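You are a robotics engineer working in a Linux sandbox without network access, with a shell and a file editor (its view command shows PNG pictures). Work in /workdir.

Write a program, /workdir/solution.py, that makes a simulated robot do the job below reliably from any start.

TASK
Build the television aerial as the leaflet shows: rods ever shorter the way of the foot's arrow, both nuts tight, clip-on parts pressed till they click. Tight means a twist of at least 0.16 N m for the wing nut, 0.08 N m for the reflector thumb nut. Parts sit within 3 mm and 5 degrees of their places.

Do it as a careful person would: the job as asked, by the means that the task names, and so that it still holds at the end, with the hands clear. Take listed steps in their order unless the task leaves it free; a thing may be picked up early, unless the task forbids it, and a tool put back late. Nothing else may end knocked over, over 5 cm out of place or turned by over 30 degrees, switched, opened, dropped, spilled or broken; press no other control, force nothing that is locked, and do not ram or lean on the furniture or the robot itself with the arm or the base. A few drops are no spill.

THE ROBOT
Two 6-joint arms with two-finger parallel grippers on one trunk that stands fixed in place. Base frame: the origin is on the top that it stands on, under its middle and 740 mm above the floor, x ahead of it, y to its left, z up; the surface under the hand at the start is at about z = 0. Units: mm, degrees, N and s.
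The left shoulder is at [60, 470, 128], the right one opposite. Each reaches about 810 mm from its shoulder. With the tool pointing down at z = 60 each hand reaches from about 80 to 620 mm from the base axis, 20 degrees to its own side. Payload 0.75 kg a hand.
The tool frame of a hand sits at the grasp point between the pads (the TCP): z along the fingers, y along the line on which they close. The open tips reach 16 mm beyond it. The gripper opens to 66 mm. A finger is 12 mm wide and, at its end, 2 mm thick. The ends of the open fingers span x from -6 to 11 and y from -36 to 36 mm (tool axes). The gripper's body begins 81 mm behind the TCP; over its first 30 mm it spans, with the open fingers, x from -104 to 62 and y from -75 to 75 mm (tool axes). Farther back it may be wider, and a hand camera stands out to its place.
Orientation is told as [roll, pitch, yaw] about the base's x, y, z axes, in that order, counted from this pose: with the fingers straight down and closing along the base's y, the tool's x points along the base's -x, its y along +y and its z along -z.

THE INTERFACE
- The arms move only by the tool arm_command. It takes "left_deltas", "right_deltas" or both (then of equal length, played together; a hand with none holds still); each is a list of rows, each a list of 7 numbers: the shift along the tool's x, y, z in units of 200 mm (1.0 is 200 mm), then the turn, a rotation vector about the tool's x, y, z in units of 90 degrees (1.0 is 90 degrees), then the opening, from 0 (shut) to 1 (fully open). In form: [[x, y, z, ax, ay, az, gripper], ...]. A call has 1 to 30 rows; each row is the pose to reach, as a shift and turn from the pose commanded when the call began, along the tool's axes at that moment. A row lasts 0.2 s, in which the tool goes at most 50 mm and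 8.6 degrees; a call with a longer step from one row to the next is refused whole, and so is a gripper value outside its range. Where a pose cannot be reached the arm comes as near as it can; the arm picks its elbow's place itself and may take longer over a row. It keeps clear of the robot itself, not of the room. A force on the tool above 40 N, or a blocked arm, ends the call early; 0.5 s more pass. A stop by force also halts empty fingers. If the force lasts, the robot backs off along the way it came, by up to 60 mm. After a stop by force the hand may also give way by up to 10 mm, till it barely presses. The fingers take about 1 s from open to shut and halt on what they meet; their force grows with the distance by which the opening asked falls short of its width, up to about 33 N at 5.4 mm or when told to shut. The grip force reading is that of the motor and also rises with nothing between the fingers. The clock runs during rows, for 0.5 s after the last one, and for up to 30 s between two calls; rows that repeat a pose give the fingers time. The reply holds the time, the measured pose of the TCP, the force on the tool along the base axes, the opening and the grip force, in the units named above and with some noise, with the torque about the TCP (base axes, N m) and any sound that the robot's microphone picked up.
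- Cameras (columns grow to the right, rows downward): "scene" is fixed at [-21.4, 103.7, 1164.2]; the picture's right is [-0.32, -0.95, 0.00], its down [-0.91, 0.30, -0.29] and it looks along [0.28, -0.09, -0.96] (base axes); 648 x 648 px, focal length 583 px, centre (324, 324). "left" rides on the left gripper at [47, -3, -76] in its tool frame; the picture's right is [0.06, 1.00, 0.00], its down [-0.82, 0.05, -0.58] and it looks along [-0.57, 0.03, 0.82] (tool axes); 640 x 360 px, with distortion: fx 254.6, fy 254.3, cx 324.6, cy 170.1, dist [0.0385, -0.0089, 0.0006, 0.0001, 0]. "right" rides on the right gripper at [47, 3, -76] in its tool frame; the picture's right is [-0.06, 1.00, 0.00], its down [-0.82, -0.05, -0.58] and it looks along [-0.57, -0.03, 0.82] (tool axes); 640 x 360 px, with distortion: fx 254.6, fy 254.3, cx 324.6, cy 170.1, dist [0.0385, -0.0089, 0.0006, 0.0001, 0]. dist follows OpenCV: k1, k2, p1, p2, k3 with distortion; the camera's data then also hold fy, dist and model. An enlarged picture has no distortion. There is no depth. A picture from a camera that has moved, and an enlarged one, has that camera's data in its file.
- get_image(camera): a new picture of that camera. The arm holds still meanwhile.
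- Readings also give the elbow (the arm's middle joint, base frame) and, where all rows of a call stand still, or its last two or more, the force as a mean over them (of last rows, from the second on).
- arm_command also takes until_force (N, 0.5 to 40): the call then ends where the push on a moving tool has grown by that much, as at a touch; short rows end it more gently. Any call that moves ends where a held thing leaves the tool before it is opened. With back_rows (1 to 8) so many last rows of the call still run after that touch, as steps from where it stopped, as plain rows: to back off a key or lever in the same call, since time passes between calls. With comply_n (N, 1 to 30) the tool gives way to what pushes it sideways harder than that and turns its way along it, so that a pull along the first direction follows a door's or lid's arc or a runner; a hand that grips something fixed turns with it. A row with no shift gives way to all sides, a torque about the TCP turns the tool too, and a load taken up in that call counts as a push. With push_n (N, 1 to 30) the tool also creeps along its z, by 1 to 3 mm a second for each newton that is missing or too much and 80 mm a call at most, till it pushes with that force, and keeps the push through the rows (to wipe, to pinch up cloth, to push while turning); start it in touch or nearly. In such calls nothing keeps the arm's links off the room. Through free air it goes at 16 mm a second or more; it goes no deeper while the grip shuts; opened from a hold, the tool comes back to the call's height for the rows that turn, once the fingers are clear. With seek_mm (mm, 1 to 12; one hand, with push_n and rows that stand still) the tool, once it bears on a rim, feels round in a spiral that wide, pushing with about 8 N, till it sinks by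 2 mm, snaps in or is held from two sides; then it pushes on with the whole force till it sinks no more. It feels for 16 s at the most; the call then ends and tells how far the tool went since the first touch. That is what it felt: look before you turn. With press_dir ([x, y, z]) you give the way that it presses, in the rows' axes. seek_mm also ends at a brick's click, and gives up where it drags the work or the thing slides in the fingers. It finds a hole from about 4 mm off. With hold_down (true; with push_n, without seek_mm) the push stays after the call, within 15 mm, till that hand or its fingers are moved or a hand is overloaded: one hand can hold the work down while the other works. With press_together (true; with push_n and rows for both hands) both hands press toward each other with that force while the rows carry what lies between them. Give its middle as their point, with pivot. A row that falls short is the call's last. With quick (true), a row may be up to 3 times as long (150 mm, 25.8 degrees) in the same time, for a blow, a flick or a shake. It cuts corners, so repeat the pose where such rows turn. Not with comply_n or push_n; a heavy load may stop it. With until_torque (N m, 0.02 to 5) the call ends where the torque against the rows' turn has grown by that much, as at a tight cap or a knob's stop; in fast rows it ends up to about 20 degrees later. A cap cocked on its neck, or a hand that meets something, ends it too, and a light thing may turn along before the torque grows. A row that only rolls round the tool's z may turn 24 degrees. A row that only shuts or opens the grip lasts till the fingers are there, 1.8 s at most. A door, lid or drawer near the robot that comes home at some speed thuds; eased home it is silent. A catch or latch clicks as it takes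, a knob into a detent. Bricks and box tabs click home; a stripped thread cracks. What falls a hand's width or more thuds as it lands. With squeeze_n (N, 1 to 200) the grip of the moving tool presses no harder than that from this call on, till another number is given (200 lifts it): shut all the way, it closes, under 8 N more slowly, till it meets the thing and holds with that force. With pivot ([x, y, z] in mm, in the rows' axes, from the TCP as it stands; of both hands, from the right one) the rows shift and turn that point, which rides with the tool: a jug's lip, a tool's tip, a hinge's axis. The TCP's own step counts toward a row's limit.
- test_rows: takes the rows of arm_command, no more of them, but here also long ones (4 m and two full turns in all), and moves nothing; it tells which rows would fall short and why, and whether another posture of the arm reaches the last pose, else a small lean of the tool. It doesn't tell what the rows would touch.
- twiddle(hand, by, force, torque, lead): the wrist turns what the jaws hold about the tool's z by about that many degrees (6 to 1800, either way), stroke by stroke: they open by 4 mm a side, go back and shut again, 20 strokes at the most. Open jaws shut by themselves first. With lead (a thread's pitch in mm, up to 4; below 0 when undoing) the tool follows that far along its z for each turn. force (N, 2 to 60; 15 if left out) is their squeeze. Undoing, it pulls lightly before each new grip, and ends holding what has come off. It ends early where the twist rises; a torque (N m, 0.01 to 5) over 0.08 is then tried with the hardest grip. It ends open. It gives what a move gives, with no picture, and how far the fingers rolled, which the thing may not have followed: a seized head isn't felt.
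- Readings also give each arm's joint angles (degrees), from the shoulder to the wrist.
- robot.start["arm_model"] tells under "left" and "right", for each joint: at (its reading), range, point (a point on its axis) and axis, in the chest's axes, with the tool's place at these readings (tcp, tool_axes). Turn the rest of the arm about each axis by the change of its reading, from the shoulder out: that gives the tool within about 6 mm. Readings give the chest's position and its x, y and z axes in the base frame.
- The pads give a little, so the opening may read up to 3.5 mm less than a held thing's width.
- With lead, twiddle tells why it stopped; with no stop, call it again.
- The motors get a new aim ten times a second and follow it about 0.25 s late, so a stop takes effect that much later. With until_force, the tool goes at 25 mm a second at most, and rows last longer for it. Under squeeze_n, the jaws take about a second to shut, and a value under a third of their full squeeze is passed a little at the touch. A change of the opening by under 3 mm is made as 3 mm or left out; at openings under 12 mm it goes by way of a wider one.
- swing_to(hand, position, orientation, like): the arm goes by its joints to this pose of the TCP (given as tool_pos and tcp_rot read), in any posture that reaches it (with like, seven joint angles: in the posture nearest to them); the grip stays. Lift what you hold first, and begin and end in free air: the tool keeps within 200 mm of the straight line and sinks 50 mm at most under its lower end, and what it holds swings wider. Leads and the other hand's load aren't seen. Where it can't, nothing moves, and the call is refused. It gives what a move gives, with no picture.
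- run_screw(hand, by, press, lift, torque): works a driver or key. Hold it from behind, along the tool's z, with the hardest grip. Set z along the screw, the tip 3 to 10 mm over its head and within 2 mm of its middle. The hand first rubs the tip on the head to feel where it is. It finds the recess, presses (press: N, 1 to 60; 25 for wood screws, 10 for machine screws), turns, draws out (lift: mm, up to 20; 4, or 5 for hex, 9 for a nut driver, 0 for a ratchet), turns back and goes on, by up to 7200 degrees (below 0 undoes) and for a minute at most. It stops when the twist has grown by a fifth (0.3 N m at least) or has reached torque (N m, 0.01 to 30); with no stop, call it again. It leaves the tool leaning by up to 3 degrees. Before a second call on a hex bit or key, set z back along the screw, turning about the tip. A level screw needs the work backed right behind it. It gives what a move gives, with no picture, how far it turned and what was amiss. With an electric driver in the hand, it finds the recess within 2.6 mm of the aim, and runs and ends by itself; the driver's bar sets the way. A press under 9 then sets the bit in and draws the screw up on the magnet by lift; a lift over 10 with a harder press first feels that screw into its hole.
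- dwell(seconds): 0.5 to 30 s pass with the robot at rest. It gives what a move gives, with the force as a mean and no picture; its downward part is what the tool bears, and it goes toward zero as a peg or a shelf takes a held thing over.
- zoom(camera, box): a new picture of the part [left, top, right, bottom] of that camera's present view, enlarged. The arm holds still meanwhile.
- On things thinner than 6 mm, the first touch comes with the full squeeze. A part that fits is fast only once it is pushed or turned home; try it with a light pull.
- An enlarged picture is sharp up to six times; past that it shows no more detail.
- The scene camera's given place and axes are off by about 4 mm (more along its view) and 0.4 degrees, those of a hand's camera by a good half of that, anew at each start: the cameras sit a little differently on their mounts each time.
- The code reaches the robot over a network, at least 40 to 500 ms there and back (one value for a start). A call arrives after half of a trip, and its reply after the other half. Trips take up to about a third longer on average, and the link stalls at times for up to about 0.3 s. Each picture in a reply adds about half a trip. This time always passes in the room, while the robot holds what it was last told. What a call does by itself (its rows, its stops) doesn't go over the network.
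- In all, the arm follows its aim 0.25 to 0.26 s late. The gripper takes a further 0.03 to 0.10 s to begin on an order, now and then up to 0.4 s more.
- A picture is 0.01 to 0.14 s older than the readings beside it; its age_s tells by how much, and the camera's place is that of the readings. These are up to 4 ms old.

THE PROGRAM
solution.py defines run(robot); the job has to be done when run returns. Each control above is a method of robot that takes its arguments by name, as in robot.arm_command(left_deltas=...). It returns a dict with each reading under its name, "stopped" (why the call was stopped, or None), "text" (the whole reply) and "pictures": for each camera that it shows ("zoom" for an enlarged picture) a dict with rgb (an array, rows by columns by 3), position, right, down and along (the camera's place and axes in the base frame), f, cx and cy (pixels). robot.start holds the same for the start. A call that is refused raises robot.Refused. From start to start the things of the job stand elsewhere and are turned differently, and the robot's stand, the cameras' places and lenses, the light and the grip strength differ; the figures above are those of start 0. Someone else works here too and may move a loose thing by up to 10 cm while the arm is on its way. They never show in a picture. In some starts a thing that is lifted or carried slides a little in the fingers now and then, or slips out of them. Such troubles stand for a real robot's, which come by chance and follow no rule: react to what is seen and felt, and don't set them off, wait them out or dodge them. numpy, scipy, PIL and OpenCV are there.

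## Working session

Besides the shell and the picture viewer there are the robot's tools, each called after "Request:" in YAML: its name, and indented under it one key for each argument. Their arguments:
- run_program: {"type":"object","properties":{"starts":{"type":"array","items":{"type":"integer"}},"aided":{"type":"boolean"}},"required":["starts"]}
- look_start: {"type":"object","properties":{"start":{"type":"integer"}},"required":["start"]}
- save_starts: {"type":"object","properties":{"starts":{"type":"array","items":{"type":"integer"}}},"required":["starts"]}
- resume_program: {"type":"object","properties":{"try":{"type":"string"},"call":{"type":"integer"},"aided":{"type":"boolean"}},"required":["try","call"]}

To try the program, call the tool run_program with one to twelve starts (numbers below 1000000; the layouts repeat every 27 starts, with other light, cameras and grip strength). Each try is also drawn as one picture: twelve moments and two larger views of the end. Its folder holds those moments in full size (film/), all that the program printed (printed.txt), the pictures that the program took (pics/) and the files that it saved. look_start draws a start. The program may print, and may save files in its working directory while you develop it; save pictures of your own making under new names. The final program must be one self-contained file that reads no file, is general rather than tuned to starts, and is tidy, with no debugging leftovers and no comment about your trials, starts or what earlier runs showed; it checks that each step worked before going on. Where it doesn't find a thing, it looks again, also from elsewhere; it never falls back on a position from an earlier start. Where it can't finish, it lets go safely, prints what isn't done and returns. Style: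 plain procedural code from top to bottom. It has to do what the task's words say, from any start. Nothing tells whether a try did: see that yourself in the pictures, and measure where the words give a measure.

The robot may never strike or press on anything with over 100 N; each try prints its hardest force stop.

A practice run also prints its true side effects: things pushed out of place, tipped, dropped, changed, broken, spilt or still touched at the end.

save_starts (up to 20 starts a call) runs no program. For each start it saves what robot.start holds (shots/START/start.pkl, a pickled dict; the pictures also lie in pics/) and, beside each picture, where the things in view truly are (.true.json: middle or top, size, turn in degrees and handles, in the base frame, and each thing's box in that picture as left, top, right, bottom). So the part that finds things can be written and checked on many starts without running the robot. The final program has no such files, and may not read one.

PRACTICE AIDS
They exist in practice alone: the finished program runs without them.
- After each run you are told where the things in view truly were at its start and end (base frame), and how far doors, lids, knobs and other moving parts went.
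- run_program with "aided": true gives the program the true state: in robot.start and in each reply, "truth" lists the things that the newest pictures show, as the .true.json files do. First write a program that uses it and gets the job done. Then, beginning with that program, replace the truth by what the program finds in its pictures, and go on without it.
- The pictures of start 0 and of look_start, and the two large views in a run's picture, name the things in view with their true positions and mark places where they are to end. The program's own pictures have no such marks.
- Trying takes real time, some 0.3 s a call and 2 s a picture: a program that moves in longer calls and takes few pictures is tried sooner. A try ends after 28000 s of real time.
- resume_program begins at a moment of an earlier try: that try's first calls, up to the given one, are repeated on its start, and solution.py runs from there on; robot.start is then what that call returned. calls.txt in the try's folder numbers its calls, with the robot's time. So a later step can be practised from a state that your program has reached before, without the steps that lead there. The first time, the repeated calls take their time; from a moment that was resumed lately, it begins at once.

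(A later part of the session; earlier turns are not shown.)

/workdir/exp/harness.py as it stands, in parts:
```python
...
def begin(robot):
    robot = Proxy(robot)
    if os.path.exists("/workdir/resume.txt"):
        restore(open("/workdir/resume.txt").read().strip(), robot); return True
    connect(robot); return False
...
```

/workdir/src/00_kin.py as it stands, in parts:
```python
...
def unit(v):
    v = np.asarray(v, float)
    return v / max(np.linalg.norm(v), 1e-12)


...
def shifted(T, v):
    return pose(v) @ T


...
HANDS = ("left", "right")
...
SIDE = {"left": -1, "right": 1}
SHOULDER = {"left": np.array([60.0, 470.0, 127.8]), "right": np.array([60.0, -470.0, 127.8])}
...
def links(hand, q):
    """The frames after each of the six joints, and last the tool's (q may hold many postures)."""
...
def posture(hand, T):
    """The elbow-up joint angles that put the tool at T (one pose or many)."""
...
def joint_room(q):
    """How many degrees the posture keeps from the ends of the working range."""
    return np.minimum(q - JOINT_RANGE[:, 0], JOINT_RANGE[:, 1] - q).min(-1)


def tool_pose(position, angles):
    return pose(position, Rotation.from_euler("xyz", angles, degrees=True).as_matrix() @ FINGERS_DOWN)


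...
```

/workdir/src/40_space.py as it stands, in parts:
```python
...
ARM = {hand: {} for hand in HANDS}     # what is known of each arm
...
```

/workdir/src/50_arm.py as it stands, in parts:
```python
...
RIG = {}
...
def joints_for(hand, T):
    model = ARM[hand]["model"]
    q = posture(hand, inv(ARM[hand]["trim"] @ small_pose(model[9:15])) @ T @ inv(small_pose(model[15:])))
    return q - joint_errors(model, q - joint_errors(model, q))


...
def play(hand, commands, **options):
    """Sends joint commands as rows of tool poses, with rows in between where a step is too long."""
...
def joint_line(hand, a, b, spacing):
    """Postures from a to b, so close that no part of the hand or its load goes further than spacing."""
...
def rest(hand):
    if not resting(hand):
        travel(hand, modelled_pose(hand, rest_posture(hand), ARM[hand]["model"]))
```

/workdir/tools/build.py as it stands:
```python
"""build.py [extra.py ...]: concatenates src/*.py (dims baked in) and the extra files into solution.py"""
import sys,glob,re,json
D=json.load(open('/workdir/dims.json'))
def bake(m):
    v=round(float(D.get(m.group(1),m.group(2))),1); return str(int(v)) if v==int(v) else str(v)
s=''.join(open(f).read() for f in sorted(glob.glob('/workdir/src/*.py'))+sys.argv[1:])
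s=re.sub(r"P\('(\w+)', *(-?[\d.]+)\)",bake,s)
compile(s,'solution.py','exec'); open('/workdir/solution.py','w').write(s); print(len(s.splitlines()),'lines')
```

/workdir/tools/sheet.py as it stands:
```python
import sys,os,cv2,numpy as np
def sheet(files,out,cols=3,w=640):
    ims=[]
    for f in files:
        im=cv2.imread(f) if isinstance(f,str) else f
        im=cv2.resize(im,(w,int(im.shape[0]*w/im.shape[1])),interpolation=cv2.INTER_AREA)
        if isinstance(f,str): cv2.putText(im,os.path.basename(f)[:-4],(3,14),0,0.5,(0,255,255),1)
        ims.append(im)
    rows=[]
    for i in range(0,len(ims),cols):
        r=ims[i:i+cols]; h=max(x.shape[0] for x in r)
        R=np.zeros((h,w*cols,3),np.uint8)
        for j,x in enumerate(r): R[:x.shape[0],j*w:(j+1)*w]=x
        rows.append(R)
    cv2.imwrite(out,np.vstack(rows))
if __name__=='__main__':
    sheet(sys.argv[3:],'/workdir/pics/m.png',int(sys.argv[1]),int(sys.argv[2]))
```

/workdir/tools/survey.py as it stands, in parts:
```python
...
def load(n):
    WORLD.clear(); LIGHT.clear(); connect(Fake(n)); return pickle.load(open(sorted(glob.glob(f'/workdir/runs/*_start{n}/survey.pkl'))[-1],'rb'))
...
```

Request:
run_program:
  starts: [0,1]

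```text
start 0: the program ran to its end; ended at 410 s after 353 calls; force stops 0; side effects: none; picture: runs/016_start0/film.png
truly, at the start (base frame, mm): aerial boom middle [103.0, -77.0, 12.0], turned -95.0 degrees; boom clamp middle [158.0, -344.0, 10.0], turned 174.0 degrees; reflector grid middle [411.0, 456.0, 58.0], turned 97.0 degrees; balun board middle [400.0, 285.0, 24.0], turned -90.0 degrees; aerial mast middle [151.0, 312.0, 15.0], turned 7.0 degrees; wing nut middle [229.0, -373.0, 15.0], turned 19.0 degrees; red aerial rod middle [385.0, -330.0, 21.0], turned -90.0 degrees; orange aerial rod middle [385.0, -225.0, 21.0], turned -90.0 degrees; yellow aerial rod middle [385.0, -400.0, 21.0], turned -90.0 degrees; green aerial rod middle [385.0, -295.0, 21.0], turned -90.0 degrees; blue aerial rod middle [385.0, -365.0, 21.0], turned -90.0 degrees; white aerial rod middle [385.0, -260.0, 21.0], turned -90.0 degrees; reflector thumb nut middle [177.0, -306.0, 15.0], turned -132.0 degrees; dipole loop middle [360.0, 350.0, 26.0], turned -90.0 degrees; grey dipole lid middle [298.0, 257.0, 13.0], turned -127.0 degrees; red dust cap middle [469.0, 307.0, 17.0], turned 77.0 degrees
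truly, at the end (base frame, mm): aerial boom middle [103.0, -77.0, 12.0], turned -95.0 degrees; boom clamp middle [158.0, -344.0, 10.0], turned 174.0 degrees; reflector grid middle [411.0, 456.0, 58.0], turned 97.0 degrees; balun board middle [400.0, 285.0, 24.0], turned -90.0 degrees; aerial mast middle [151.0, 312.0, 15.0], turned 7.0 degrees; wing nut middle [229.0, -373.0, 15.0], turned 19.0 degrees; red aerial rod middle [385.0, -330.0, 21.0], turned -90.0 degrees; orange aerial rod middle [385.0, -225.0, 21.0], turned -90.0 degrees; yellow aerial rod middle [385.0, -400.0, 21.0], turned -90.0 degrees; green aerial rod middle [385.0, -295.0, 21.0], turned -90.0 degrees; blue aerial rod middle [385.0, -365.0, 21.0], turned -90.0 degrees; white aerial rod middle [385.0, -260.0, 21.0], turned -90.0 degrees; reflector thumb nut middle [177.0, -306.0, 15.0], turned -132.0 degrees; dipole loop middle [360.0, 350.0, 26.0], turned -90.0 degrees; grey dipole lid middle [298.0, 257.0, 13.0], turned -127.0 degrees; red dust cap middle [469.0, 307.0, 17.0], turned 77.0 degrees

start 1: the program ran to its end; ended at 434 s after 353 calls; force stops 0; side effects: none; picture: runs/016_start1/film.png
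truly, at the start (base frame, mm): aerial boom middle [205.0, 20.0, 20.0], turned -90.0 degrees; boom clamp middle [113.0, -293.0, 6.0], turned -138.0 degrees; reflector grid middle [388.0, 418.0, 58.0], turned -86.0 degrees; balun board middle [400.0, 285.0, 24.0], turned -90.0 degrees; aerial mast middle [168.0, 307.0, 18.0], turned 142.0 degrees; wing nut middle [213.0, -397.0, 15.0], turned 169.0 degrees; red aerial rod middle [385.0, -330.0, 21.0], turned -90.0 degrees; orange aerial rod middle [385.0, -225.0, 21.0], turned -90.0 degrees; yellow aerial rod middle [385.0, -400.0, 21.0], turned -90.0 degrees; green aerial rod middle [385.0, -295.0, 21.0], turned -90.0 degrees; blue aerial rod middle [385.0, -365.0, 21.0], turned -90.0 degrees; white aerial rod middle [385.0, -260.0, 21.0], turned -90.0 degrees; reflector thumb nut middle [273.0, -269.0, 15.0], turned 37.0 degrees; dipole loop middle [360.0, 350.0, 26.0], turned -90.0 degrees; grey dipole lid middle [315.0, 285.0, 13.0], turned -90.0 degrees; aerial foot middle [365.0, 30.0, 28.0], turned -90.0 degrees
truly, at the end (base frame, mm): aerial boom middle [205.0, 20.0, 20.0], turned -90.0 degrees; boom clamp middle [113.0, -293.0, 6.0], turned -138.0 degrees; reflector grid middle [388.0, 418.0, 58.0], turned -86.0 degrees; balun board middle [400.0, 285.0, 24.0], turned -90.0 degrees; aerial mast middle [168.0, 307.0, 18.0], turned 142.0 degrees; wing nut middle [213.0, -397.0, 15.0], turned 169.0 degrees; red aerial rod middle [385.0, -330.0, 21.0], turned -90.0 degrees; orange aerial rod middle [385.0, -225.0, 21.0], turned -90.0 degrees; yellow aerial rod middle [385.0, -400.0, 21.0], turned -90.0 degrees; green aerial rod middle [385.0, -295.0, 21.0], turned -90.0 degrees; blue aerial rod middle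 [385.0, -365.0, 21.0], turned -90.0 degrees; white aerial rod middle [385.0, -260.0, 21.0], turned -90.0 degrees; reflector thumb nut middle [273.0, -269.0, 15.0], turned 37.0 degrees; dipole loop middle [360.0, 350.0, 26.0], turned -90.0 degrees; grey dipole lid middle [315.0, 285.0, 13.0], turned -90.0 degrees; red dust cap middle [508.0, 296.0, 17.0], turned -93.0 degrees
```

```bash
cd /workdir; cat tools/dev.py; cat > /tmp/e.py <<'E'
import sys; sys.path.insert(0,'/workdir/tools')
from dev import *
import pickle
np.set_printoptions(precision=2,suppress=True,linewidth=200)
for s in (0,1):
    D=pickle.load(open(f'/workdir/runs/016_start{s}/d.pkl','rb'))
    tags=list(dict.fromkeys(d[0] for d in D))
    for t in tags:
        d=[x for x in D if x[0]==t]
        q=np.array([x[2] for x in d]); c=np.array([x[1] for x in d])
        P=links('left',q)[-1][:,:3,3]; C=links('left',c)[-1][:,:3,3]
        if t.startswith('stair'):
            j=int(t[-1]); print(t,(q[:,j]-c[0,j])); print('   others std',q.std(0))
        elif t in('reset','away'): pass
        else: print(t,'tip std',(P-C)[2:].std(0),'q std',(q-c)[2:].std(0),'mean',(q-c)[2:].mean(0))
        if t=='dither': print(P-C)
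E
python /tmp/e.py
```

```text
import sys,os,json,pickle,glob,time
sys.path.insert(0,'/workdir/tools')
from sheet import sheet
DIMS=json.load(open('/workdir/dims.json')) if os.path.exists('/workdir/dims.json') else {}
USED={}
def P(name,v):
    v=DIMS.get(name,v); USED[name]=v; return v
for _f in sorted(glob.glob('/workdir/src/*.py')): exec(compile(open(_f).read(),_f,'exec'))
np.set_printoptions(precision=2,suppress=True,linewidth=200)
def draw(view,bodies,others=(),gamma=0.7,most=1500):
    im=(255*(np.clip(view['image'][...,::-1],0,255)/255.)**gamma).astype(np.uint8).copy()
    for b in bodies:
        i,px,n,d=outline(view,b,list(bodies)+list(others),most)
        for u,v in np.round(px).astype(int): im[v,u]=(255,0,255)
    return im
z0.3 tip std [0.05 0.05 0.35] q std [0.01 0.06 0.04 0.03 0.05 0.06] mean [-0.03  1.49  0.34  0.    0.05 -0.01]
z0.45 tip std [0.06 0.09 0.3 ] q std [0.01 0.04 0.06 0.02 0.06 0.01] mean [-0.03  1.31  0.31  0.08  0.09 -0.04]
z0.6 tip std [0.05 0.08 0.34] q std [0.01 0.02 0.06 0.02 0.07 0.01] mean [-0.03  1.15  0.44  0.04 -0.01 -0.03]
z0.8 tip std [0.05 0.17 0.41] q std [0.01 0.03 0.07 0.   0.07 0.01] mean [-0.06  1.03  0.5   0.09 -0.03 -0.07]
z0.95 tip std [0.25 0.33 0.57] q std [0.01 0.02 0.12 0.02 0.1  0.04] mean [-0.05  0.97  0.36  0.08  0.09 -0.08]
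z1.2 tip std [0.09 0.11 0.58] q std [0.01 0.03 0.09 0.02 0.09 0.01] mean [-0.06  0.95  0.21  0.1   0.12 -0.08]
z1.6 tip std [0.07 0.12 0.78] q std [0.01 0.03 0.13 0.03 0.15 0.01] mean [-0.06  0.9   0.43  0.12  0.02 -0.08]
z2.2 tip std [0.05 0.12 1.09] q std [0.02 0.03 0.17 0.03 0.2  0.02] mean [-0.07  0.87  0.43  0.11  0.1  -0.09]
roll0.1 tip std [0.12 0.07 0.23] q std [0.01 0.02 0.07 0.   0.06 0.05] mean [-0.07  0.8   0.47  0.1   0.01 -0.13]
roll0.25 tip std [0.05 0.06 0.07] q std [0.01 0.02 0.02 0.02 0.04 0.12] mean [-0.07  0.82  0.42  0.12  0.01 -0.21]
roll0.45 tip std [0.04 0.16 0.14] q std [0.02 0.02 0.05 0.03 0.09 0.23] mean [-0.03  0.78  0.5  -0.03 -0.03 -0.03]
roll0.9 tip std [0.27 0.2  0.19] q std [0.01 0.02 0.04 0.11 0.07 0.38] mean [-0.    0.74  0.65 -0.06 -0.28  0.21]
stair4 [-0.65 -0.65  0.24  0.13  0.06  0.06  0.07  0.59  0.6   0.6   0.57  0.59  0.69  0.68  0.66  0.61  0.61  0.65  0.66  0.7   0.59  0.62  0.63  0.67  0.58  0.59  0.61  0.62  0.06  0.04  0.03 -0.11 -0.12
 -0.12 -0.12 -0.12 -0.24 -0.23 -0.23 -0.31 -0.31 -0.26 -0.35 -0.33]
   others std [0.01 0.04 0.17 0.03 0.42 0.07]
stair3 [-0.13  0.19  0.19  0.19  0.14  0.14  0.14  0.14  0.17  0.17  0.85  0.85  0.85  0.85  0.85  0.85  0.9   0.85  0.69  0.66  0.66  0.66  0.66  0.15  0.15  0.21  0.12  0.12  0.12  0.12  0.17  0.17 -0.4
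 -0.4  -0.31 -0.45 -0.54 -0.5  -0.5  -0.5  -0.5  -0.21 -0.21 -0.16]
   others std [0.04 0.04 0.11 0.45 0.18 0.09]
stair0 [-0.05 -0.05 -0.05  0.04  0.04  0.05  0.05  0.05  0.06  0.06  0.07  0.13  0.14  0.14  0.15  0.16  0.17  0.17  0.17  0.16  0.17  0.17  0.17  0.17  0.15  0.15  0.15  0.14  0.14  0.05  0.05  0.06  0.05
 -0.13 -0.14 -0.14 -0.15 -0.14 -0.14 -0.14 -0.14 -0.14 -0.13 -0.13]
   others std [0.12 0.02 0.06 0.06 0.09 0.06]
stair2 [0.51 0.57 0.61 0.63 0.61 0.67 0.71 0.74 0.74 1.35 1.39 1.39 1.39 1.36 1.35 1.32 1.44 1.42 1.42 1.34 0.99 0.95 0.89 0.84 0.69 0.63 0.61 0.55 0.53 0.52 0.49 0.48 0.52 0.46 0.23 0.17 0.11 0.06 0.02
 0.02 0.02 0.03 0.05 0.17]
   others std [0.02 0.08 0.46 0.05 0.27 0.03]
dither tip std [0.56 0.55 1.54] q std [0.07 0.14 0.17 0.06 0.18 0.15] mean [-0.05  1.11  0.29 -0.05  0.09 -0.1 ]
[[ -0.92   1.57  -8.63]
 [ -1.32   1.17 -10.63]
 [ -0.92   1.27  -9.43]
 [  0.48   0.97 -11.43]
 [  0.78   0.57  -9.23]
 [ -0.42   1.57 -10.23]
 [  0.78   2.07 -12.03]
 [ -0.32   1.77 -10.73]
 [ -0.42   0.57 -12.33]
 [  0.18   1.87 -13.43]
 [ -0.02   0.57  -8.13]
 [ -0.62   1.67  -9.93]]
z0.3 tip std [0.07 0.07 0.36] q std [0.01 0.05 0.05 0.03 0.07 0.02] mean [-0.02  0.48  0.45 -0.06 -0.2   0.21]
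z0.45 tip std [0.03 0.05 0.25] q std [0.01 0.02 0.04 0.02 0.05 0.01] mean [ 0.03  0.55  0.56 -0.11 -0.21  0.26]
z0.6 tip std [0.11 0.14 0.37] q std [0.01 0.03 0.06 0.03 0.1  0.01] mean [ 0.01  0.63  0.44 -0.1  -0.06  0.24]
z0.8 tip std [0.08 0.08 0.46] q std [0.01 0.03 0.07 0.03 0.08 0.02] mean [ 0.04  0.7   0.47 -0.15 -0.17  0.28]
z0.95 tip std [0.03 0.08 0.55] q std [0.01 0.03 0.09 0.02 0.1  0.01] mean [ 0.04  0.71  0.61 -0.12 -0.21  0.27]
z1.2 tip std [0.06 0.12 0.59] q std [0.   0.03 0.11 0.   0.11 0.  ] mean [ 0.06  0.74  0.57 -0.13 -0.16  0.29]
z1.6 tip std [0.06 0.07 0.79] q std [0.   0.02 0.14 0.   0.15 0.  ] mean [ 0.06  0.74  0.61 -0.13 -0.2   0.3 ]
z2.2 tip std [0.19 0.31 1.1 ] q std [0.01 0.03 0.16 0.03 0.18 0.02] mean [ 0.08  0.71  0.71 -0.15 -0.22  0.31]
roll0.1 tip std [0.03 0.03 0.15] q std [0.   0.01 0.01 0.   0.02 0.05] mean [ 0.05  0.69  0.54 -0.13 -0.09  0.23]
roll0.25 tip std [0.03 0.05 0.05] q std [0.   0.01 0.03 0.   0.02 0.12] mean [ 0.05  0.73  0.53 -0.13 -0.11  0.16]
roll0.45 tip std [0.06 0.08 0.09] q std [0.01 0.02 0.03 0.01 0.07 0.22] mean [ 0.05  0.69  0.58 -0.14 -0.16  0.06]
roll0.9 tip std [0.14 0.28 0.33] q std [0.01 0.03 0.11 0.03 0.06 0.23] mean [ 0.04  0.78  0.31 -0.11  0.02 -0.  ]
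stair4 [-0.03 -0.05  0.04 -0.   -0.36  0.23  0.23  0.25  0.26  0.14  0.14  0.32  1.17  1.19  1.19  1.09  1.12  1.22  0.62  0.67  0.77  0.79  0.8   0.79 -0.25 -0.27 -0.25 -0.25 -0.23 -0.21 -0.18 -0.18 -0.6
 -0.61 -0.61 -0.59 -0.57 -0.63 -0.59 -0.6  -0.52 -0.58 -0.58 -0.59]
   others std [0.03 0.04 0.24 0.06 0.61 0.05]
stair3 [-0.15 -0.15 -0.15 -0.15 -0.07 -0.07  0.28  0.28  0.28  0.28  0.54  0.54  0.57  0.57  0.57  0.57  0.57  0.57  0.57  0.57  0.57  0.57  0.11  0.2   0.2   0.2   0.19 -0.07 -0.07 -0.07 -0.07 -0.07 -0.07
 -0.53 -0.53 -0.53 -0.62 -0.62 -0.53 -0.53 -0.53 -0.53 -0.53 -0.38]
   others std [0.03 0.05 0.16 0.42 0.21 0.08]
stair0 [-0.01 -0.05 -0.05 -0.04 -0.03 -0.02  0.05  0.06  0.09  0.1   0.11  0.1   0.25  0.26  0.29  0.27  0.28  0.28  0.28  0.28  0.28  0.28  0.3   0.28  0.28  0.25  0.25  0.23  0.23  0.23  0.22  0.07  0.05
  0.04 -0.04 -0.02 -0.06 -0.06 -0.06 -0.07 -0.07 -0.06 -0.06 -0.06]
   others std [0.14 0.06 0.23 0.04 0.25 0.07]
stair2 [0.26 0.22 0.22 0.25 0.29 0.29 0.33 0.37 0.47 0.74 0.74 0.77 0.73 0.81 0.87 0.87 0.87 0.86 0.87 0.89 0.6  0.53 0.49 0.49 0.49 0.45 0.38 0.39 0.35 0.26 0.28 0.3  0.34 0.37 0.33 0.28 0.28 0.26 0.23
 0.2  0.25 0.48 0.54 0.57]
   others std [0.01 0.03 0.22 0.02 0.16 0.01]
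dither tip std [0.51 0.85 1.53] q std [0.11 0.11 0.26 0.05 0.22 0.08] mean [-0.    1.04  0.26 -0.06  0.23  0.03]
[[ -0.49   0.99 -10.48]
 [ -1.19   1.19 -12.58]
 [ -0.09   2.39 -10.38]
 [ -0.89   1.69 -10.78]
 [ -0.69   3.19 -11.98]
 [ -1.49   0.39  -9.28]
 [ -1.19   1.19  -9.48]
 [ -0.49   0.59  -6.18]
 [ -0.39   1.69  -9.98]
 [ -1.39   0.69 -11.68]
 [ -0.09   2.19  -9.48]
 [ -0.09   2.09 -10.58]]
```

```bash
cd /workdir; cat > /tmp/e.py <<'E'
import sys; sys.path.insert(0,'/workdir/tools')
from dev import *
import pickle
np.set_printoptions(precision=2,suppress=True,linewidth=200)
D=pickle.load(open(f'/workdir/runs/016_start1/d.pkl','rb'))
for t in ('stair4','stair2'):
    d=[x for x in D if x[0]==t]; j=int(t[-1])
    q=np.array([x[2] for x in d]); c=np.array([x[1] for x in d])
    T=links('left',q)[-1]; C=links('left',c)[-1]
    for i in range(len(d)): print(f'{c[i,j]-c[0,j]:5.2f}',q[i]-c[0],'cmd',C[i,:3,3]-C[0,:3,3],'tip',T[i,:3,3]-C[0,:3,3], d[i][4])
E
python /tmp/e.py
```

```text
 0.00 [ 0.03  0.81  0.21 -0.08 -0.03  0.25] cmd [0. 0. 0.] tip [-0.26  0.58 -7.78] [-0.01 -0.05 -0.01]
 0.07 [ 0.03  0.81  0.22 -0.08 -0.05  0.25] cmd [-0.12  0.21 -0.  ] tip [-0.26  0.58 -7.88] [ 0.07 -0.06  0.02]
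 0.14 [ 0.05  0.85  0.18 -0.13  0.04  0.28] cmd [-0.25  0.42 -0.  ] tip [-0.36  0.68 -7.98] [0.09 0.02 0.  ]
 0.21 [ 0.05  0.84  0.24 -0.13 -0.    0.28] cmd [-0.37  0.63 -0.  ] tip [-0.36  0.78 -8.18] [ 0.14  0.02 -0.02]
 0.28 [ 0.03  0.75  0.68 -0.13 -0.36  0.16] cmd [-0.49  0.84 -0.  ] tip [-0.56  1.38 -9.78] [ 0.05 -0.02  0.  ]
 0.35 [ 0.09  0.8   0.58 -0.21  0.23  0.24] cmd [-0.61  1.06 -0.  ] tip [-1.56  2.68 -9.58] [ 0.   -0.04  0.04]
 0.42 [ 0.09  0.8   0.58 -0.21  0.23  0.24] cmd [-0.74  1.27 -0.  ] tip [-1.56  2.68 -9.58] [-0.03 -0.08 -0.01]
 0.49 [ 0.08  0.8   0.55 -0.21  0.25  0.23] cmd [-0.86  1.48 -0.  ] tip [-1.46  2.68 -9.48] [ 0.01 -0.06  0.01]
 0.56 [ 0.09  0.82  0.52 -0.21  0.26  0.23] cmd [-0.98  1.69  0.  ] tip [-1.46  2.58 -9.48] [ 0.   -0.03 -0.01]
 0.63 [ 0.06  0.76  0.62 -0.16  0.14  0.2 ] cmd [-1.1  1.9  0. ] tip [-1.46  2.58 -9.48] [ 0.03 -0.04  0.01]
 0.70 [ 0.06  0.76  0.62 -0.16  0.14  0.2 ] cmd [-1.23  2.11  0.  ] tip [-1.46  2.58 -9.48] [ 0.01  0.   -0.01]
 0.77 [ 0.05  0.83  0.51 -0.13  0.32  0.19] cmd [-1.35  2.32  0.  ] tip [-1.56  2.68 -9.48] [ 0.08  0.04 -0.03]
 0.84 [ 0.03  0.8   0.31 -0.03  1.17  0.16] cmd [-1.47  2.53  0.01] tip [-2.76  4.48 -8.18] [-0.05 -0.04  0.02]
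 0.91 [ 0.03  0.83  0.26 -0.03  1.19  0.16] cmd [-1.6   2.74  0.01] tip [-2.66  4.38 -8.18] [-0.02  0.    0.01]
 0.84 [ 0.03  0.83  0.26 -0.03  1.19  0.16] cmd [-1.47  2.53  0.01] tip [-2.66  4.38 -8.18] [ 0.03 -0.04  0.01]
 0.77 [ 0.04  0.8   0.26 -0.07  1.09  0.17] cmd [-1.35  2.32  0.  ] tip [-2.46  4.08 -7.88] [-0.1  -0.1  -0.01]
 0.70 [ 0.04  0.81  0.21 -0.07  1.12  0.18] cmd [-1.23  2.11  0.  ] tip [-2.46  3.98 -7.78] [ 0.03 -0.01  0.03]
 0.63 [ 0.04  0.88  0.05 -0.07  1.22  0.17] cmd [-1.1  1.9  0. ] tip [-2.26  3.68 -7.48] [-0.07 -0.05  0.  ]
 0.56 [ 0.03  0.86  0.09 -0.08  0.62  0.15] cmd [-0.98  1.69  0.  ] tip [-1.16  2.08 -7.58] [-0.08 -0.05 -0.03]
 0.49 [-0.    0.87  0.08  0.01  0.67  0.11] cmd [-0.86  1.48 -0.  ] tip [-1.26  2.18 -7.58] [-0.07 -0.08  0.  ]
 0.42 [ 0.01  0.89  0.05 -0.04  0.77  0.14] cmd [-0.74  1.27 -0.  ] tip [-1.36  2.38 -7.58] [-0.13 -0.1  -0.01]
 0.35 [ 0.01  0.88  0.04 -0.04  0.79  0.14] cmd [-0.61  1.06 -0.  ] tip [-1.36  2.38 -7.48] [-0.08 -0.09 -0.02]
 0.28 [ 0.02  0.9   0.01 -0.04  0.8   0.15] cmd [-0.49  0.84 -0.  ] tip [-1.36  2.28 -7.48] [ 0.01 -0.03  0.04]
 0.21 [ 0.01  0.92  0.   -0.04  0.79  0.14] cmd [-0.37  0.63 -0.  ] tip [-1.26  2.28 -7.58] [ 0.05 -0.03 -0.01]
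 0.14 [ 0.01  0.83  0.67 -0.01 -0.25  0.13] cmd [-0.25  0.42 -0.  ] tip [ -0.96   1.58 -10.38] [0.09 0.09 0.  ]
 0.07 [ 0.    0.82  0.72 -0.01 -0.27  0.12] cmd [-0.12  0.21 -0.  ] tip [ -0.96   1.68 -10.48] [0.01 0.02 0.02]
 0.00 [ 0.01  0.83  0.67 -0.01 -0.25  0.13] cmd [0. 0. 0.] tip [ -0.96   1.58 -10.38] [-0.02  0.03  0.02]
-0.07 [ 0.01  0.83  0.67 -0.01 -0.25  0.13] cmd [ 0.12 -0.21  0.  ] tip [ -0.96   1.58 -10.38] [-0.01  0.    0.  ]
-0.14 [ 0.01  0.83  0.66 -0.01 -0.23  0.13] cmd [ 0.25 -0.42  0.  ] tip [ -0.96   1.58 -10.28] [-0.01  0.   -0.02]
-0.21 [ 0.01  0.83  0.64 -0.01 -0.21  0.13] cmd [ 0.37 -0.63  0.  ] tip [ -0.96   1.58 -10.18] [-0.04  0.    0.  ]
-0.28 [ 0.    0.85  0.58 -0.01 -0.18  0.12] cmd [ 0.49 -0.84  0.01] tip [ -0.86   1.48 -10.08] [-0.06 -0.02 -0.01]
-0.35 [ 0.    0.85  0.58 -0.01 -0.18  0.12] cmd [ 0.61 -1.06  0.01] tip [ -0.86   1.48 -10.08] [-0.05  0.   -0.02]
-0.42 [ 0.    0.9   0.59 -0.03 -0.6   0.12] cmd [ 0.74 -1.27  0.01] tip [ -0.06   0.28 -10.58] [0.09 0.05 0.04]
-0.49 [-0.    0.89  0.62 -0.03 -0.61  0.12] cmd [ 0.86 -1.48  0.02] tip [ -0.06   0.38 -10.58] [ 0.11  0.05 -0.03]
-0.56 [-0.    0.89  0.62 -0.03 -0.61  0.12] cmd [ 0.98 -1.69  0.02] tip [ -0.06   0.38 -10.58] [ 0.    0.   -0.03]
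-0.63 [-0.    0.88  0.61 -0.03 -0.59  0.12] cmd [ 1.1  -1.9   0.02] tip [ -0.06   0.38 -10.48] [-0.02  0.03  0.01]
-0.56 [-0.    0.88  0.59 -0.03 -0.57  0.12] cmd [ 0.98 -1.69  0.02] tip [ -0.06   0.38 -10.38] [ 0.   -0.01  0.04]
-0.49 [ 0.04  0.86  0.62 -0.12 -0.63  0.17] cmd [ 0.86 -1.48  0.02] tip [ -0.06   0.28 -10.38] [ 0.08  0.06 -0.02]
-0.42 [-0.    0.88  0.61 -0.03 -0.59  0.12] cmd [ 0.74 -1.27  0.01] tip [ -0.06   0.38 -10.48] [ 0.07  0.07 -0.02]
-0.35 [-0.01  0.87  0.64 -0.03 -0.6   0.11] cmd [ 0.61 -1.06  0.01] tip [ -0.06   0.48 -10.48] [0.08 0.06 0.01]
-0.28 [ 0.01  0.85  0.66 -0.08 -0.52  0.14] cmd [ 0.49 -0.84  0.01] tip [ -0.26   0.78 -10.48] [-0.08 -0.09  0.01]
-0.21 [ 0.02  0.8   0.76 -0.08 -0.58  0.15] cmd [ 0.37 -0.63  0.  ] tip [ -0.46   0.98 -10.58] [-0.05 -0.08 -0.03]
-0.14 [ 0.02  0.8   0.76 -0.08 -0.58  0.15] cmd [ 0.25 -0.42  0.  ] tip [ -0.46   0.98 -10.58] [-0.02 -0.04  0.02]
-0.07 [ 0.03  0.77  0.81 -0.08 -0.59  0.16] cmd [ 0.12 -0.21  0.  ] tip [ -0.56   1.08 -10.58] [-0.01 -0.05 -0.01]
 0.00 [-0.02  0.9   0.26 -0.15  0.17  0.12] cmd [0. 0. 0.] tip [-0.22  1.68 -8.83] [ 0.08 -0.01 -0.04]
 0.03 [-0.02  0.93  0.22 -0.15  0.19  0.12] cmd [-0.06  0.11 -0.16] tip [-0.12  1.58 -8.83] [ 0.08 -0.01 -0.03]
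 0.06 [-0.02  0.93  0.22 -0.15  0.19  0.12] cmd [-0.12  0.21 -0.31] tip [-0.12  1.58 -8.83] [ 0.03 -0.03  0.02]
 0.09 [-0.01  0.92  0.25 -0.15  0.16  0.13] cmd [-0.19  0.32 -0.47] tip [-0.22  1.58 -8.93] [ 0.05  0.01 -0.01]
 0.12 [-0.02  0.91  0.29 -0.15  0.14  0.12] cmd [-0.25  0.43 -0.63] tip [-0.22  1.68 -9.03] [0.08 0.04 0.  ]
 0.15 [-0.02  0.91  0.29 -0.15  0.14  0.12] cmd [-0.31  0.54 -0.78] tip [-0.22  1.68 -9.03] [0.07 0.01 0.  ]
 0.18 [-0.01  0.9   0.33 -0.15  0.11  0.13] cmd [-0.37  0.64 -0.94] tip [-0.32  1.68 -9.13] [0.12 0.07 0.  ]
 0.21 [ 0.01  0.88  0.37 -0.15  0.08  0.15] cmd [-0.44  0.75 -1.09] tip [-0.52  1.68 -9.23] [ 0.09  0.03 -0.03]
 0.24 [-0.    0.89  0.47 -0.15 -0.03  0.14] cmd [-0.5   0.86 -1.25] tip [-0.42  1.78 -9.83] [ 0.11  0.03 -0.01]
 0.27 [ 0.01  0.83  0.74 -0.15 -0.24  0.15] cmd [-0.56  0.97 -1.41] tip [ -0.72   2.08 -10.73] [-0.05 -0.06  0.01]
 0.30 [ 0.01  0.83  0.74 -0.15 -0.24  0.15] cmd [-0.62  1.07 -1.56] tip [ -0.72   2.08 -10.73] [-0.05 -0.09  0.  ]
 0.33 [ 0.01  0.81  0.77 -0.15 -0.25  0.14] cmd [-0.69  1.18 -1.72] tip [ -0.72   2.18 -10.73] [-0.01 -0.02 -0.01]
 0.36 [-0.01  0.88  0.73 -0.11 -0.13  0.12] cmd [-0.75  1.29 -1.87] tip [ -0.82   2.38 -11.03] [0.13 0.06 0.03]
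 0.39 [-0.03  0.89  0.81 -0.11 -0.22  0.11] cmd [-0.81  1.4  -2.03] tip [ -0.72   2.48 -11.53] [ 0.12  0.01 -0.03]
 0.36 [-0.02  0.86  0.87 -0.11 -0.26  0.11] cmd [-0.75  1.29 -1.87] tip [ -0.82   2.58 -11.63] [ 0.   -0.03 -0.01]
 0.33 [-0.02  0.86  0.87 -0.11 -0.26  0.11] cmd [-0.69  1.18 -1.72] tip [ -0.82   2.58 -11.63] [ 0.06 -0.02 -0.02]
 0.30 [-0.02  0.86  0.87 -0.11 -0.26  0.11] cmd [-0.62  1.07 -1.56] tip [ -0.82   2.58 -11.63] [0.01 0.02 0.01]
 0.27 [-0.02  0.86  0.86 -0.11 -0.24  0.11] cmd [-0.56  0.97 -1.41] tip [ -0.82   2.58 -11.53] [-0.09 -0.08 -0.03]
 0.24 [-0.01  0.85  0.87 -0.11 -0.25  0.12] cmd [-0.5   0.86 -1.25] tip [ -0.92   2.58 -11.53] [-0.06 -0.06 -0.02]
 0.21 [-0.02  0.83  0.89 -0.11 -0.24  0.12] cmd [-0.44  0.75 -1.09] tip [ -0.92   2.68 -11.43] [-0.05 -0.1   0.  ]
 0.18 [-0.02  0.86  0.6  -0.11  0.01  0.11] cmd [-0.37  0.64 -0.94] tip [ -0.72   2.38 -10.23] [-0.09 -0.05 -0.02]
 0.15 [-0.03  0.89  0.53 -0.11  0.05  0.11] cmd [-0.31  0.54 -0.78] tip [ -0.62   2.28 -10.13] [-0.04 -0.08  0.03]
 0.12 [-0.02  0.9   0.49 -0.11  0.08  0.11] cmd [-0.25  0.43 -0.63] tip [ -0.62   2.18 -10.03] [-0.05 -0.05 -0.02]
 0.09 [-0.02  0.9   0.49 -0.11  0.08  0.11] cmd [-0.19  0.32 -0.47] tip [ -0.62   2.18 -10.03] [-0.08 -0.05 -0.02]
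 0.06 [-0.03  0.88  0.49 -0.11  0.1   0.11] cmd [-0.12  0.21 -0.31] tip [-0.62  2.28 -9.83] [-0.1  -0.12 -0.03]
 0.03 [-0.02  0.89  0.45 -0.11  0.13  0.11] cmd [-0.06  0.11 -0.16] tip [-0.62  2.18 -9.73] [-0.09 -0.07  0.  ]
 0.00 [-0.01  0.93  0.38 -0.11  0.17  0.12] cmd [0. 0. 0.] tip [-0.62  1.98 -9.63] [-0.09 -0.06  0.  ]
-0.03 [-0.    0.89  0.39 -0.11  0.19  0.13] cmd [ 0.06 -0.11  0.16] tip [-0.72  2.08 -9.43] [-0.12 -0.06 -0.01]
-0.06 [ 0.    0.91  0.35 -0.11  0.21  0.13] cmd [ 0.12 -0.21  0.31] tip [-0.72  1.98 -9.33] [-0.03 -0.06 -0.02]
-0.09 [ 0.02  0.89  0.26 -0.13 -0.04  0.15] cmd [ 0.19 -0.32  0.47] tip [-0.12  0.88 -8.73] [ 0.07  0.08 -0.01]
-0.12 [-0.01  0.91  0.28 -0.08 -0.17  0.12] cmd [ 0.25 -0.43  0.63] tip [ 0.08  0.58 -9.03] [ 0.03  0.07 -0.01]
-0.15 [-0.01  0.91  0.3  -0.08 -0.19  0.12] cmd [ 0.31 -0.53  0.78] tip [ 0.08  0.58 -9.13] [-0.01  0.01 -0.01]
-0.18 [-0.    0.88  0.34 -0.08 -0.2   0.12] cmd [ 0.37 -0.64  0.94] tip [-0.02  0.68 -9.13] [0.   0.02 0.01]
-0.21 [-0.01  0.87  0.37 -0.08 -0.21  0.12] cmd [ 0.43 -0.75  1.1 ] tip [-0.02  0.78 -9.13] [-0.11 -0.06  0.01]
-0.24 [ 0.01  0.88  0.33 -0.13 -0.1   0.14] cmd [ 0.5  -0.85  1.25] tip [-0.12  0.98 -9.03] [-0.12 -0.06  0.04]
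-0.27 [ 0.02  0.89  0.28 -0.13 -0.06  0.15] cmd [ 0.56 -0.96  1.41] tip [-0.12  0.88 -8.83] [-0.12 -0.07 -0.03]
-0.24 [ 0.02  0.89  0.28 -0.13 -0.06  0.15] cmd [ 0.5  -0.85  1.25] tip [-0.12  0.88 -8.83] [-0.04  0.02  0.04]
-0.21 [ 0.02  0.89  0.26 -0.13 -0.04  0.15] cmd [ 0.43 -0.75  1.1 ] tip [-0.12  0.88 -8.73] [-0.01  0.05  0.03]
-0.18 [ 0.02  0.91  0.23 -0.13 -0.03  0.15] cmd [ 0.37 -0.64  0.94] tip [-0.12  0.78 -8.73] [ 0.    0.01 -0.02]
-0.15 [ 0.01  0.91  0.2  -0.13 -0.    0.14] cmd [ 0.31 -0.53  0.78] tip [-0.02  0.78 -8.63] [-0.04  0.    0.01]
-0.12 [ 0.02  0.89  0.25 -0.13 -0.02  0.15] cmd [ 0.25 -0.43  0.63] tip [-0.12  0.88 -8.63] [0.03 0.04 0.01]
-0.09 [ 0.    0.82  0.48 -0.13 -0.19  0.14] cmd [ 0.19 -0.32  0.47] tip [-0.22  1.28 -9.33] [ 0.13  0.09 -0.01]
-0.06 [ 0.01  0.8   0.54 -0.13 -0.23  0.14] cmd [ 0.12 -0.21  0.31] tip [-0.32  1.38 -9.43] [-0.09 -0.11  0.01]
-0.03 [-0.    0.78  0.57 -0.13 -0.24  0.13] cmd [ 0.06 -0.11  0.16] tip [-0.32  1.48 -9.43] [0.06 0.   0.01]
```

```bash
cd /workdir; cat > /tmp/e.py <<'E'
import sys; sys.path.insert(0,'/workdir/tools')
from dev import *
import pickle
np.set_printoptions(precision=2,suppress=True,linewidth=200)
D=pickle.load(open(f'/workdir/runs/015_start0/d.pkl','rb'))
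for t in ('z2','roll'):
    d=[x for x in D if x[0]==t]
    q=np.array([x[2] for x in d]); c=np.array([x[1] for x in d]); r=np.array([np.delete(x[6],2) for x in d])
    T=links('left',q)[-1]; C=links('left',c)[-1]
    for i in range(len(d)): print(t,q[i]-c[0],r[i]-r[0],'tip',T[i,:3,3]-C[0,:3,3], d[i][3],d[i][4])
E
python /tmp/e.py; head -c 1500 runs/016_start1/calls.txt; grep -n -m3 -A0 "0.000" runs/016_start1/calls.txt | cut -c1-400
```

```text
z2 [0.01 0.94 0.35 0.   0.16 0.01] [0. 0. 0. 0. 0. 0.] tip [-1.35  2.71 -8.42] [ 0.4 -1.  -0.2] [-0.04 -0.02  0.01]
z2 [0.02 0.9  0.38 0.   0.17 0.02] [ 0.  -0.1  0.   0.   0.1  0. ] tip [-1.45  2.81 -8.32] [ 0.6  0.2 -1.4] [-0.1  -0.06  0.02]
z2 [0.02 0.9  0.37 0.   0.19 0.02] [ 0.  -0.1  0.   0.   0.1  0. ] tip [-1.45  2.81 -8.22] [-0.4 -1.5  0. ] [ 0.04 -0.03 -0.01]
z2 [-0.02  0.86  0.33  0.05  0.39 -0.04] [ 0.  -0.1  0.   0.   0.3  0. ] tip [-1.55  3.31 -7.82] [-0.6 -0.7 -1.9] [-0.16 -0.06  0.02]
z2 [-0.03  0.87  0.28  0.05  0.43 -0.05] [ 0.  -0.1  0.   0.   0.3  0. ] tip [-1.45  3.21 -7.62] [ 0.3  0.3 -0.6] [0.06 0.02 0.02]
z2 [-0.03  0.87  0.28  0.05  0.43 -0.05] [ 0.  -0.1  0.   0.   0.3  0. ] tip [-1.45  3.21 -7.62] [ 1.7 -3.3  0.2] [0.08 0.07 0.02]
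z2 [ 0.03  0.83  0.38 -0.05  0.11  0.05] [ 0.  -0.1  0.   0.   0.   0. ] tip [-1.25  2.61 -7.82] [ 0.3 -1.3  0.6] [ 0.14  0.07 -0.02]
z2 [ 0.03  0.83  0.37 -0.05  0.12  0.05] [ 0.  -0.1  0.   0.   0.   0. ] tip [-1.25  2.61 -7.72] [ 0.  0. -2.] [-0.1  -0.03  0.  ]
z2 [ 0.03  0.84  0.34 -0.05  0.13  0.05] [ 0.  -0.1  0.   0.   0.   0. ] tip [-1.25  2.51 -7.72] [-0.2  0.5 -1. ] [ 0.05 -0.01  0.  ]
z2 [ 0.03  0.86  0.3  -0.05  0.38  0.05] [ 0.  -0.1  0.   0.   0.3  0. ] tip [-1.55  3.11 -7.62] [-0.9  2.4 -1.9] [-0.08 -0.07 -0.01]
z2 [0.   0.81 0.33 0.   0.31 0.  ] [ 0.  -0.1 -0.1  0.   0.3  0. ] tip [-1.45  3.01 -7.42] [-0.8  0.6  0.1] [0.1  0.07 0.  ]
z2 [0.   0.8  0.32 0.   0.33 0.  ] [ 0.  -0.1 -0.1  0.   0.3  0. ] tip [-1.45  3.01 -7.32] [-0.4  0.  -2.3] [-0.13 -0.06  0.01]
z2 [-0.01  0.84  0.26  0.05  0.26 -0.03] [ 0.  -0.1 -0.1  0.   0.1  0. ] tip [-1.25  2.51 -7.32] [ 0.6 -0.2  0.6] [ 0.12  0.05 -0.04]
z2 [-0.01  0.87  0.2   0.05  0.29 -0.03] [ 0.  -0.1 -0.1  0.   0.2  0. ] tip [-1.15  2.31 -7.22] [-0.4  1.3 -1.1] [-0.1  -0.11 -0.02]
roll [ 0.02  0.85  0.21 -0.05  0.26  0.04] [0. 0. 0. 0. 0. 0.] tip [-1.05  2.31 -7.12] [-1.1  0.2  0.6] [ 0.11  0.06 -0.04]
roll [0.   0.82 0.24 0.02 0.08 2.99] [ 0.   0.   0.   0.  -0.2  3. ] tip [-0.95  1.81 -7.02] [ 0.6 -0.5 -0.1] [0.09 0.08 0.  ]
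roll [ 0.03  0.82  0.34 -0.1   0.03  0.07] [-0.1  0.   0.1 -0.1 -0.3  0.1] tip [-0.95  2.21 -7.52] [-0.6  1.2 -1.3] [-0.11 -0.11 -0.04]
roll [-0.01  0.83  0.32 -0.03 -0.15  2.9 ] [ 0.   0.   0.1 -0.1 -0.5  3. ] tip [-0.55  1.61 -7.52] [ 1.7 -2.1  0.2] [0.09 0.09 0.  ]
roll [ 0.01  0.87  0.29 -0.16 -0.1   0.47] [ 0.   0.   0.1 -0.2 -0.5  0.4] tip [-0.35  1.71 -7.62] [ 1.2 -1.6  0.5] [0.04 0.05 0.02]
roll [-0.    0.85  0.31  0.07 -0.12  2.57] [ 0.   0.   0.1  0.  -0.5  2.6] tip [-0.95  1.51 -7.62] [ 0.3 -0.8 -0.3] [ 0.03 -0.03 -0.04]
roll [ 0.02  0.84  0.32 -0.16 -0.11  0.28] [ 0.   0.   0.1 -0.1 -0.5  0.3] tip [-0.45  1.81 -7.62] [ 0.  -0.1 -0.1] [-0.02 -0.02  0.  ]
roll [0.04 0.85 0.25 0.04 0.26 3.02] [ 0.   0.   0.1  0.1 -0.1  3. ] tip [-1.55  2.31 -7.32] [0.3 1.2 0.1] [0.07 0.09 0.03]
roll [0.03 0.87 0.22 0.05 0.27 0.11] [ 0.   0.   0.1  0.1 -0.1  0. ] tip [-1.45  2.21 -7.32] [ 0.1 -1.  -0.1] [ 0.12  0.05 -0.02]
roll [0.02 0.82 0.27 0.08 0.17 2.89] [-0.1  0.   0.1  0.1 -0.1  2.8] tip [-1.45  2.11 -7.22] [-0.2 -1.4  0.4] [ 0.11  0.11 -0.02]
roll [0.02 0.83 0.3  0.04 0.01 0.2 ] [-0.1  0.   0.1  0.1 -0.3  0.2] tip [-1.15  1.81 -7.42] [-0.2 -1.6  0.6] [0.1  0.07 0.01]
roll [0.01 0.83 0.36 0.08 0.07 2.58] [-0.1  0.   0.1  0.1 -0.2  2.6] tip [-1.45  2.31 -7.72] [-1.2  1.  -0.3] [-0.12 -0.01 -0.01]
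roll [ 0.02  0.82  0.35  0.05  0.19 -0.1 ] [-0.1  0.   0.1  0.1 -0.1 -0.1] tip [-1.55  2.61 -7.62] [-0.4  0.6  0.5] [0.11 0.07 0.  ]
roll [-0.02  0.85  0.31  0.13  0.01  2.73] [-0.1  0.   0.1  0.1 -0.3  2.7] tip [-1.15  1.91 -7.62] [-0.1 -0.3  0.2] [0.12 0.12 0.03]
1 0.8 s swing_to
2 6.1 s arm_command
3 7.0 s swing_to
4 11.7 s arm_command
5 13.5 s arm_command
6 14.6 s arm_command
7 15.6 s arm_command
8 16.7 s arm_command
9 17.8 s arm_command
10 18.8 s arm_command
11 19.9 s arm_command
12 20.9 s arm_command
13 22.0 s arm_command
14 23.1 s arm_command
15 24.1 s arm_command
16 25.2 s arm_command
17 26.3 s arm_command
18 27.3 s arm_command
19 28.4 s arm_command
20 29.4 s arm_command
21 30.5 s arm_command
22 31.6 s arm_command
23 32.6 s arm_command
24 33.7 s arm_command
25 34.8 s arm_command
26 35.8 s arm_command
27 36.9 s arm_command
28 38.0 s arm_command
29 39.0 s arm_command
30 40.1 s arm_command
31 41.1 s arm_command
32 42.2 s arm_command
33 43.3 s arm_command
34 44.3 s arm_command
35 45.4 s arm_command
36 46.5 s arm_command
37 47.5 s arm_command
38 48.6 s arm_command
39 49.6 s arm_command
40 50.7 s arm_command
41 51.8 s arm_command
42 52.8 s arm_command
43 53.9 s arm_command
44 55.0 s arm_command
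45 56.0 s arm_command
46 57.1 s arm_command
47 58.2 s arm_command
48 59.2 s arm_command
49 60.3 s arm_command
50 61.3 s arm_command
51 62.4 s arm_command
52 63.5 s arm_command
53 64.5 s arm_command
54 65.6 s arm_command
55 66.7 s arm_command
56 67.7 s arm_command
57 68.8 s arm_command
58 69.8 s arm_command
59 70.9 s arm_command
60 72.0 s arm_command
61 73.0 s arm_command
62 74.1 s arm_command
63 75.2 s arm_command
64 76.2 s arm_command
65 77.3 s arm_command
66 78.3 s arm_command
67 79.4 s arm_command
68 80.5 s arm_command
69 81.5 s arm_command
```

```bash
cd /workdir; cat > exp/t4.py <<'E'
def run(robot):
    begin(robot); D=[]; rng=np.random.default_rng(int(abs(robot.start['left_tool_pos'][0])*10))
    for hand in HANDS: rest(hand)
    for hand in HANDS:
        arm=ARM[hand]; s=-SIDE[hand]; n=0
        while n<22:
            T=tool_pose((rng.uniform(170,420),s*rng.uniform(-60,400),rng.uniform(170,220)),(rng.uniform(-20,20),rng.uniform(-20,20),rng.uniform(-180,180)))
            q=joints_for(hand,T)
            if joint_room(q)<8 or np.hypot(*(T[:2,3]-SHOULDER[hand][:2]))<230: continue
            n+=1
            def go(tag,cmds):
                s0,q0=arm['sent'].copy(),arm['q'].copy(); play(hand,cmds); r=RIG['reply']
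                D.append((hand,tag,s0,q0,cmds[-1].copy(),arm['q'].copy(),arm['force'].copy(),arm['torque'].copy(),r['clock']))
            go('far',list(joint_line(hand,arm['sent'],q,30))+[q]*2)
            for i in range(6):
                v=unit(rng.normal(size=3)*[1,1,2])*rng.choice([4,8,16,28]); A=links(hand,arm['sent'])[-1]
                if A[2,3]+v[2]<150: v[2]*=-1
                k=int(np.linalg.norm(v)/4)+1
                go('near',[posture(hand,shifted(A,v*(j+1)/k)) for j in range(k)]+[posture(hand,shifted(A,v))])
        arm['goal']=arm['q']; rest(hand)
    pickle.dump(D,open('d.pkl','wb'))
E
python tools/build.py exp/harness.py exp/t4.py
```

```text
2035 lines
```

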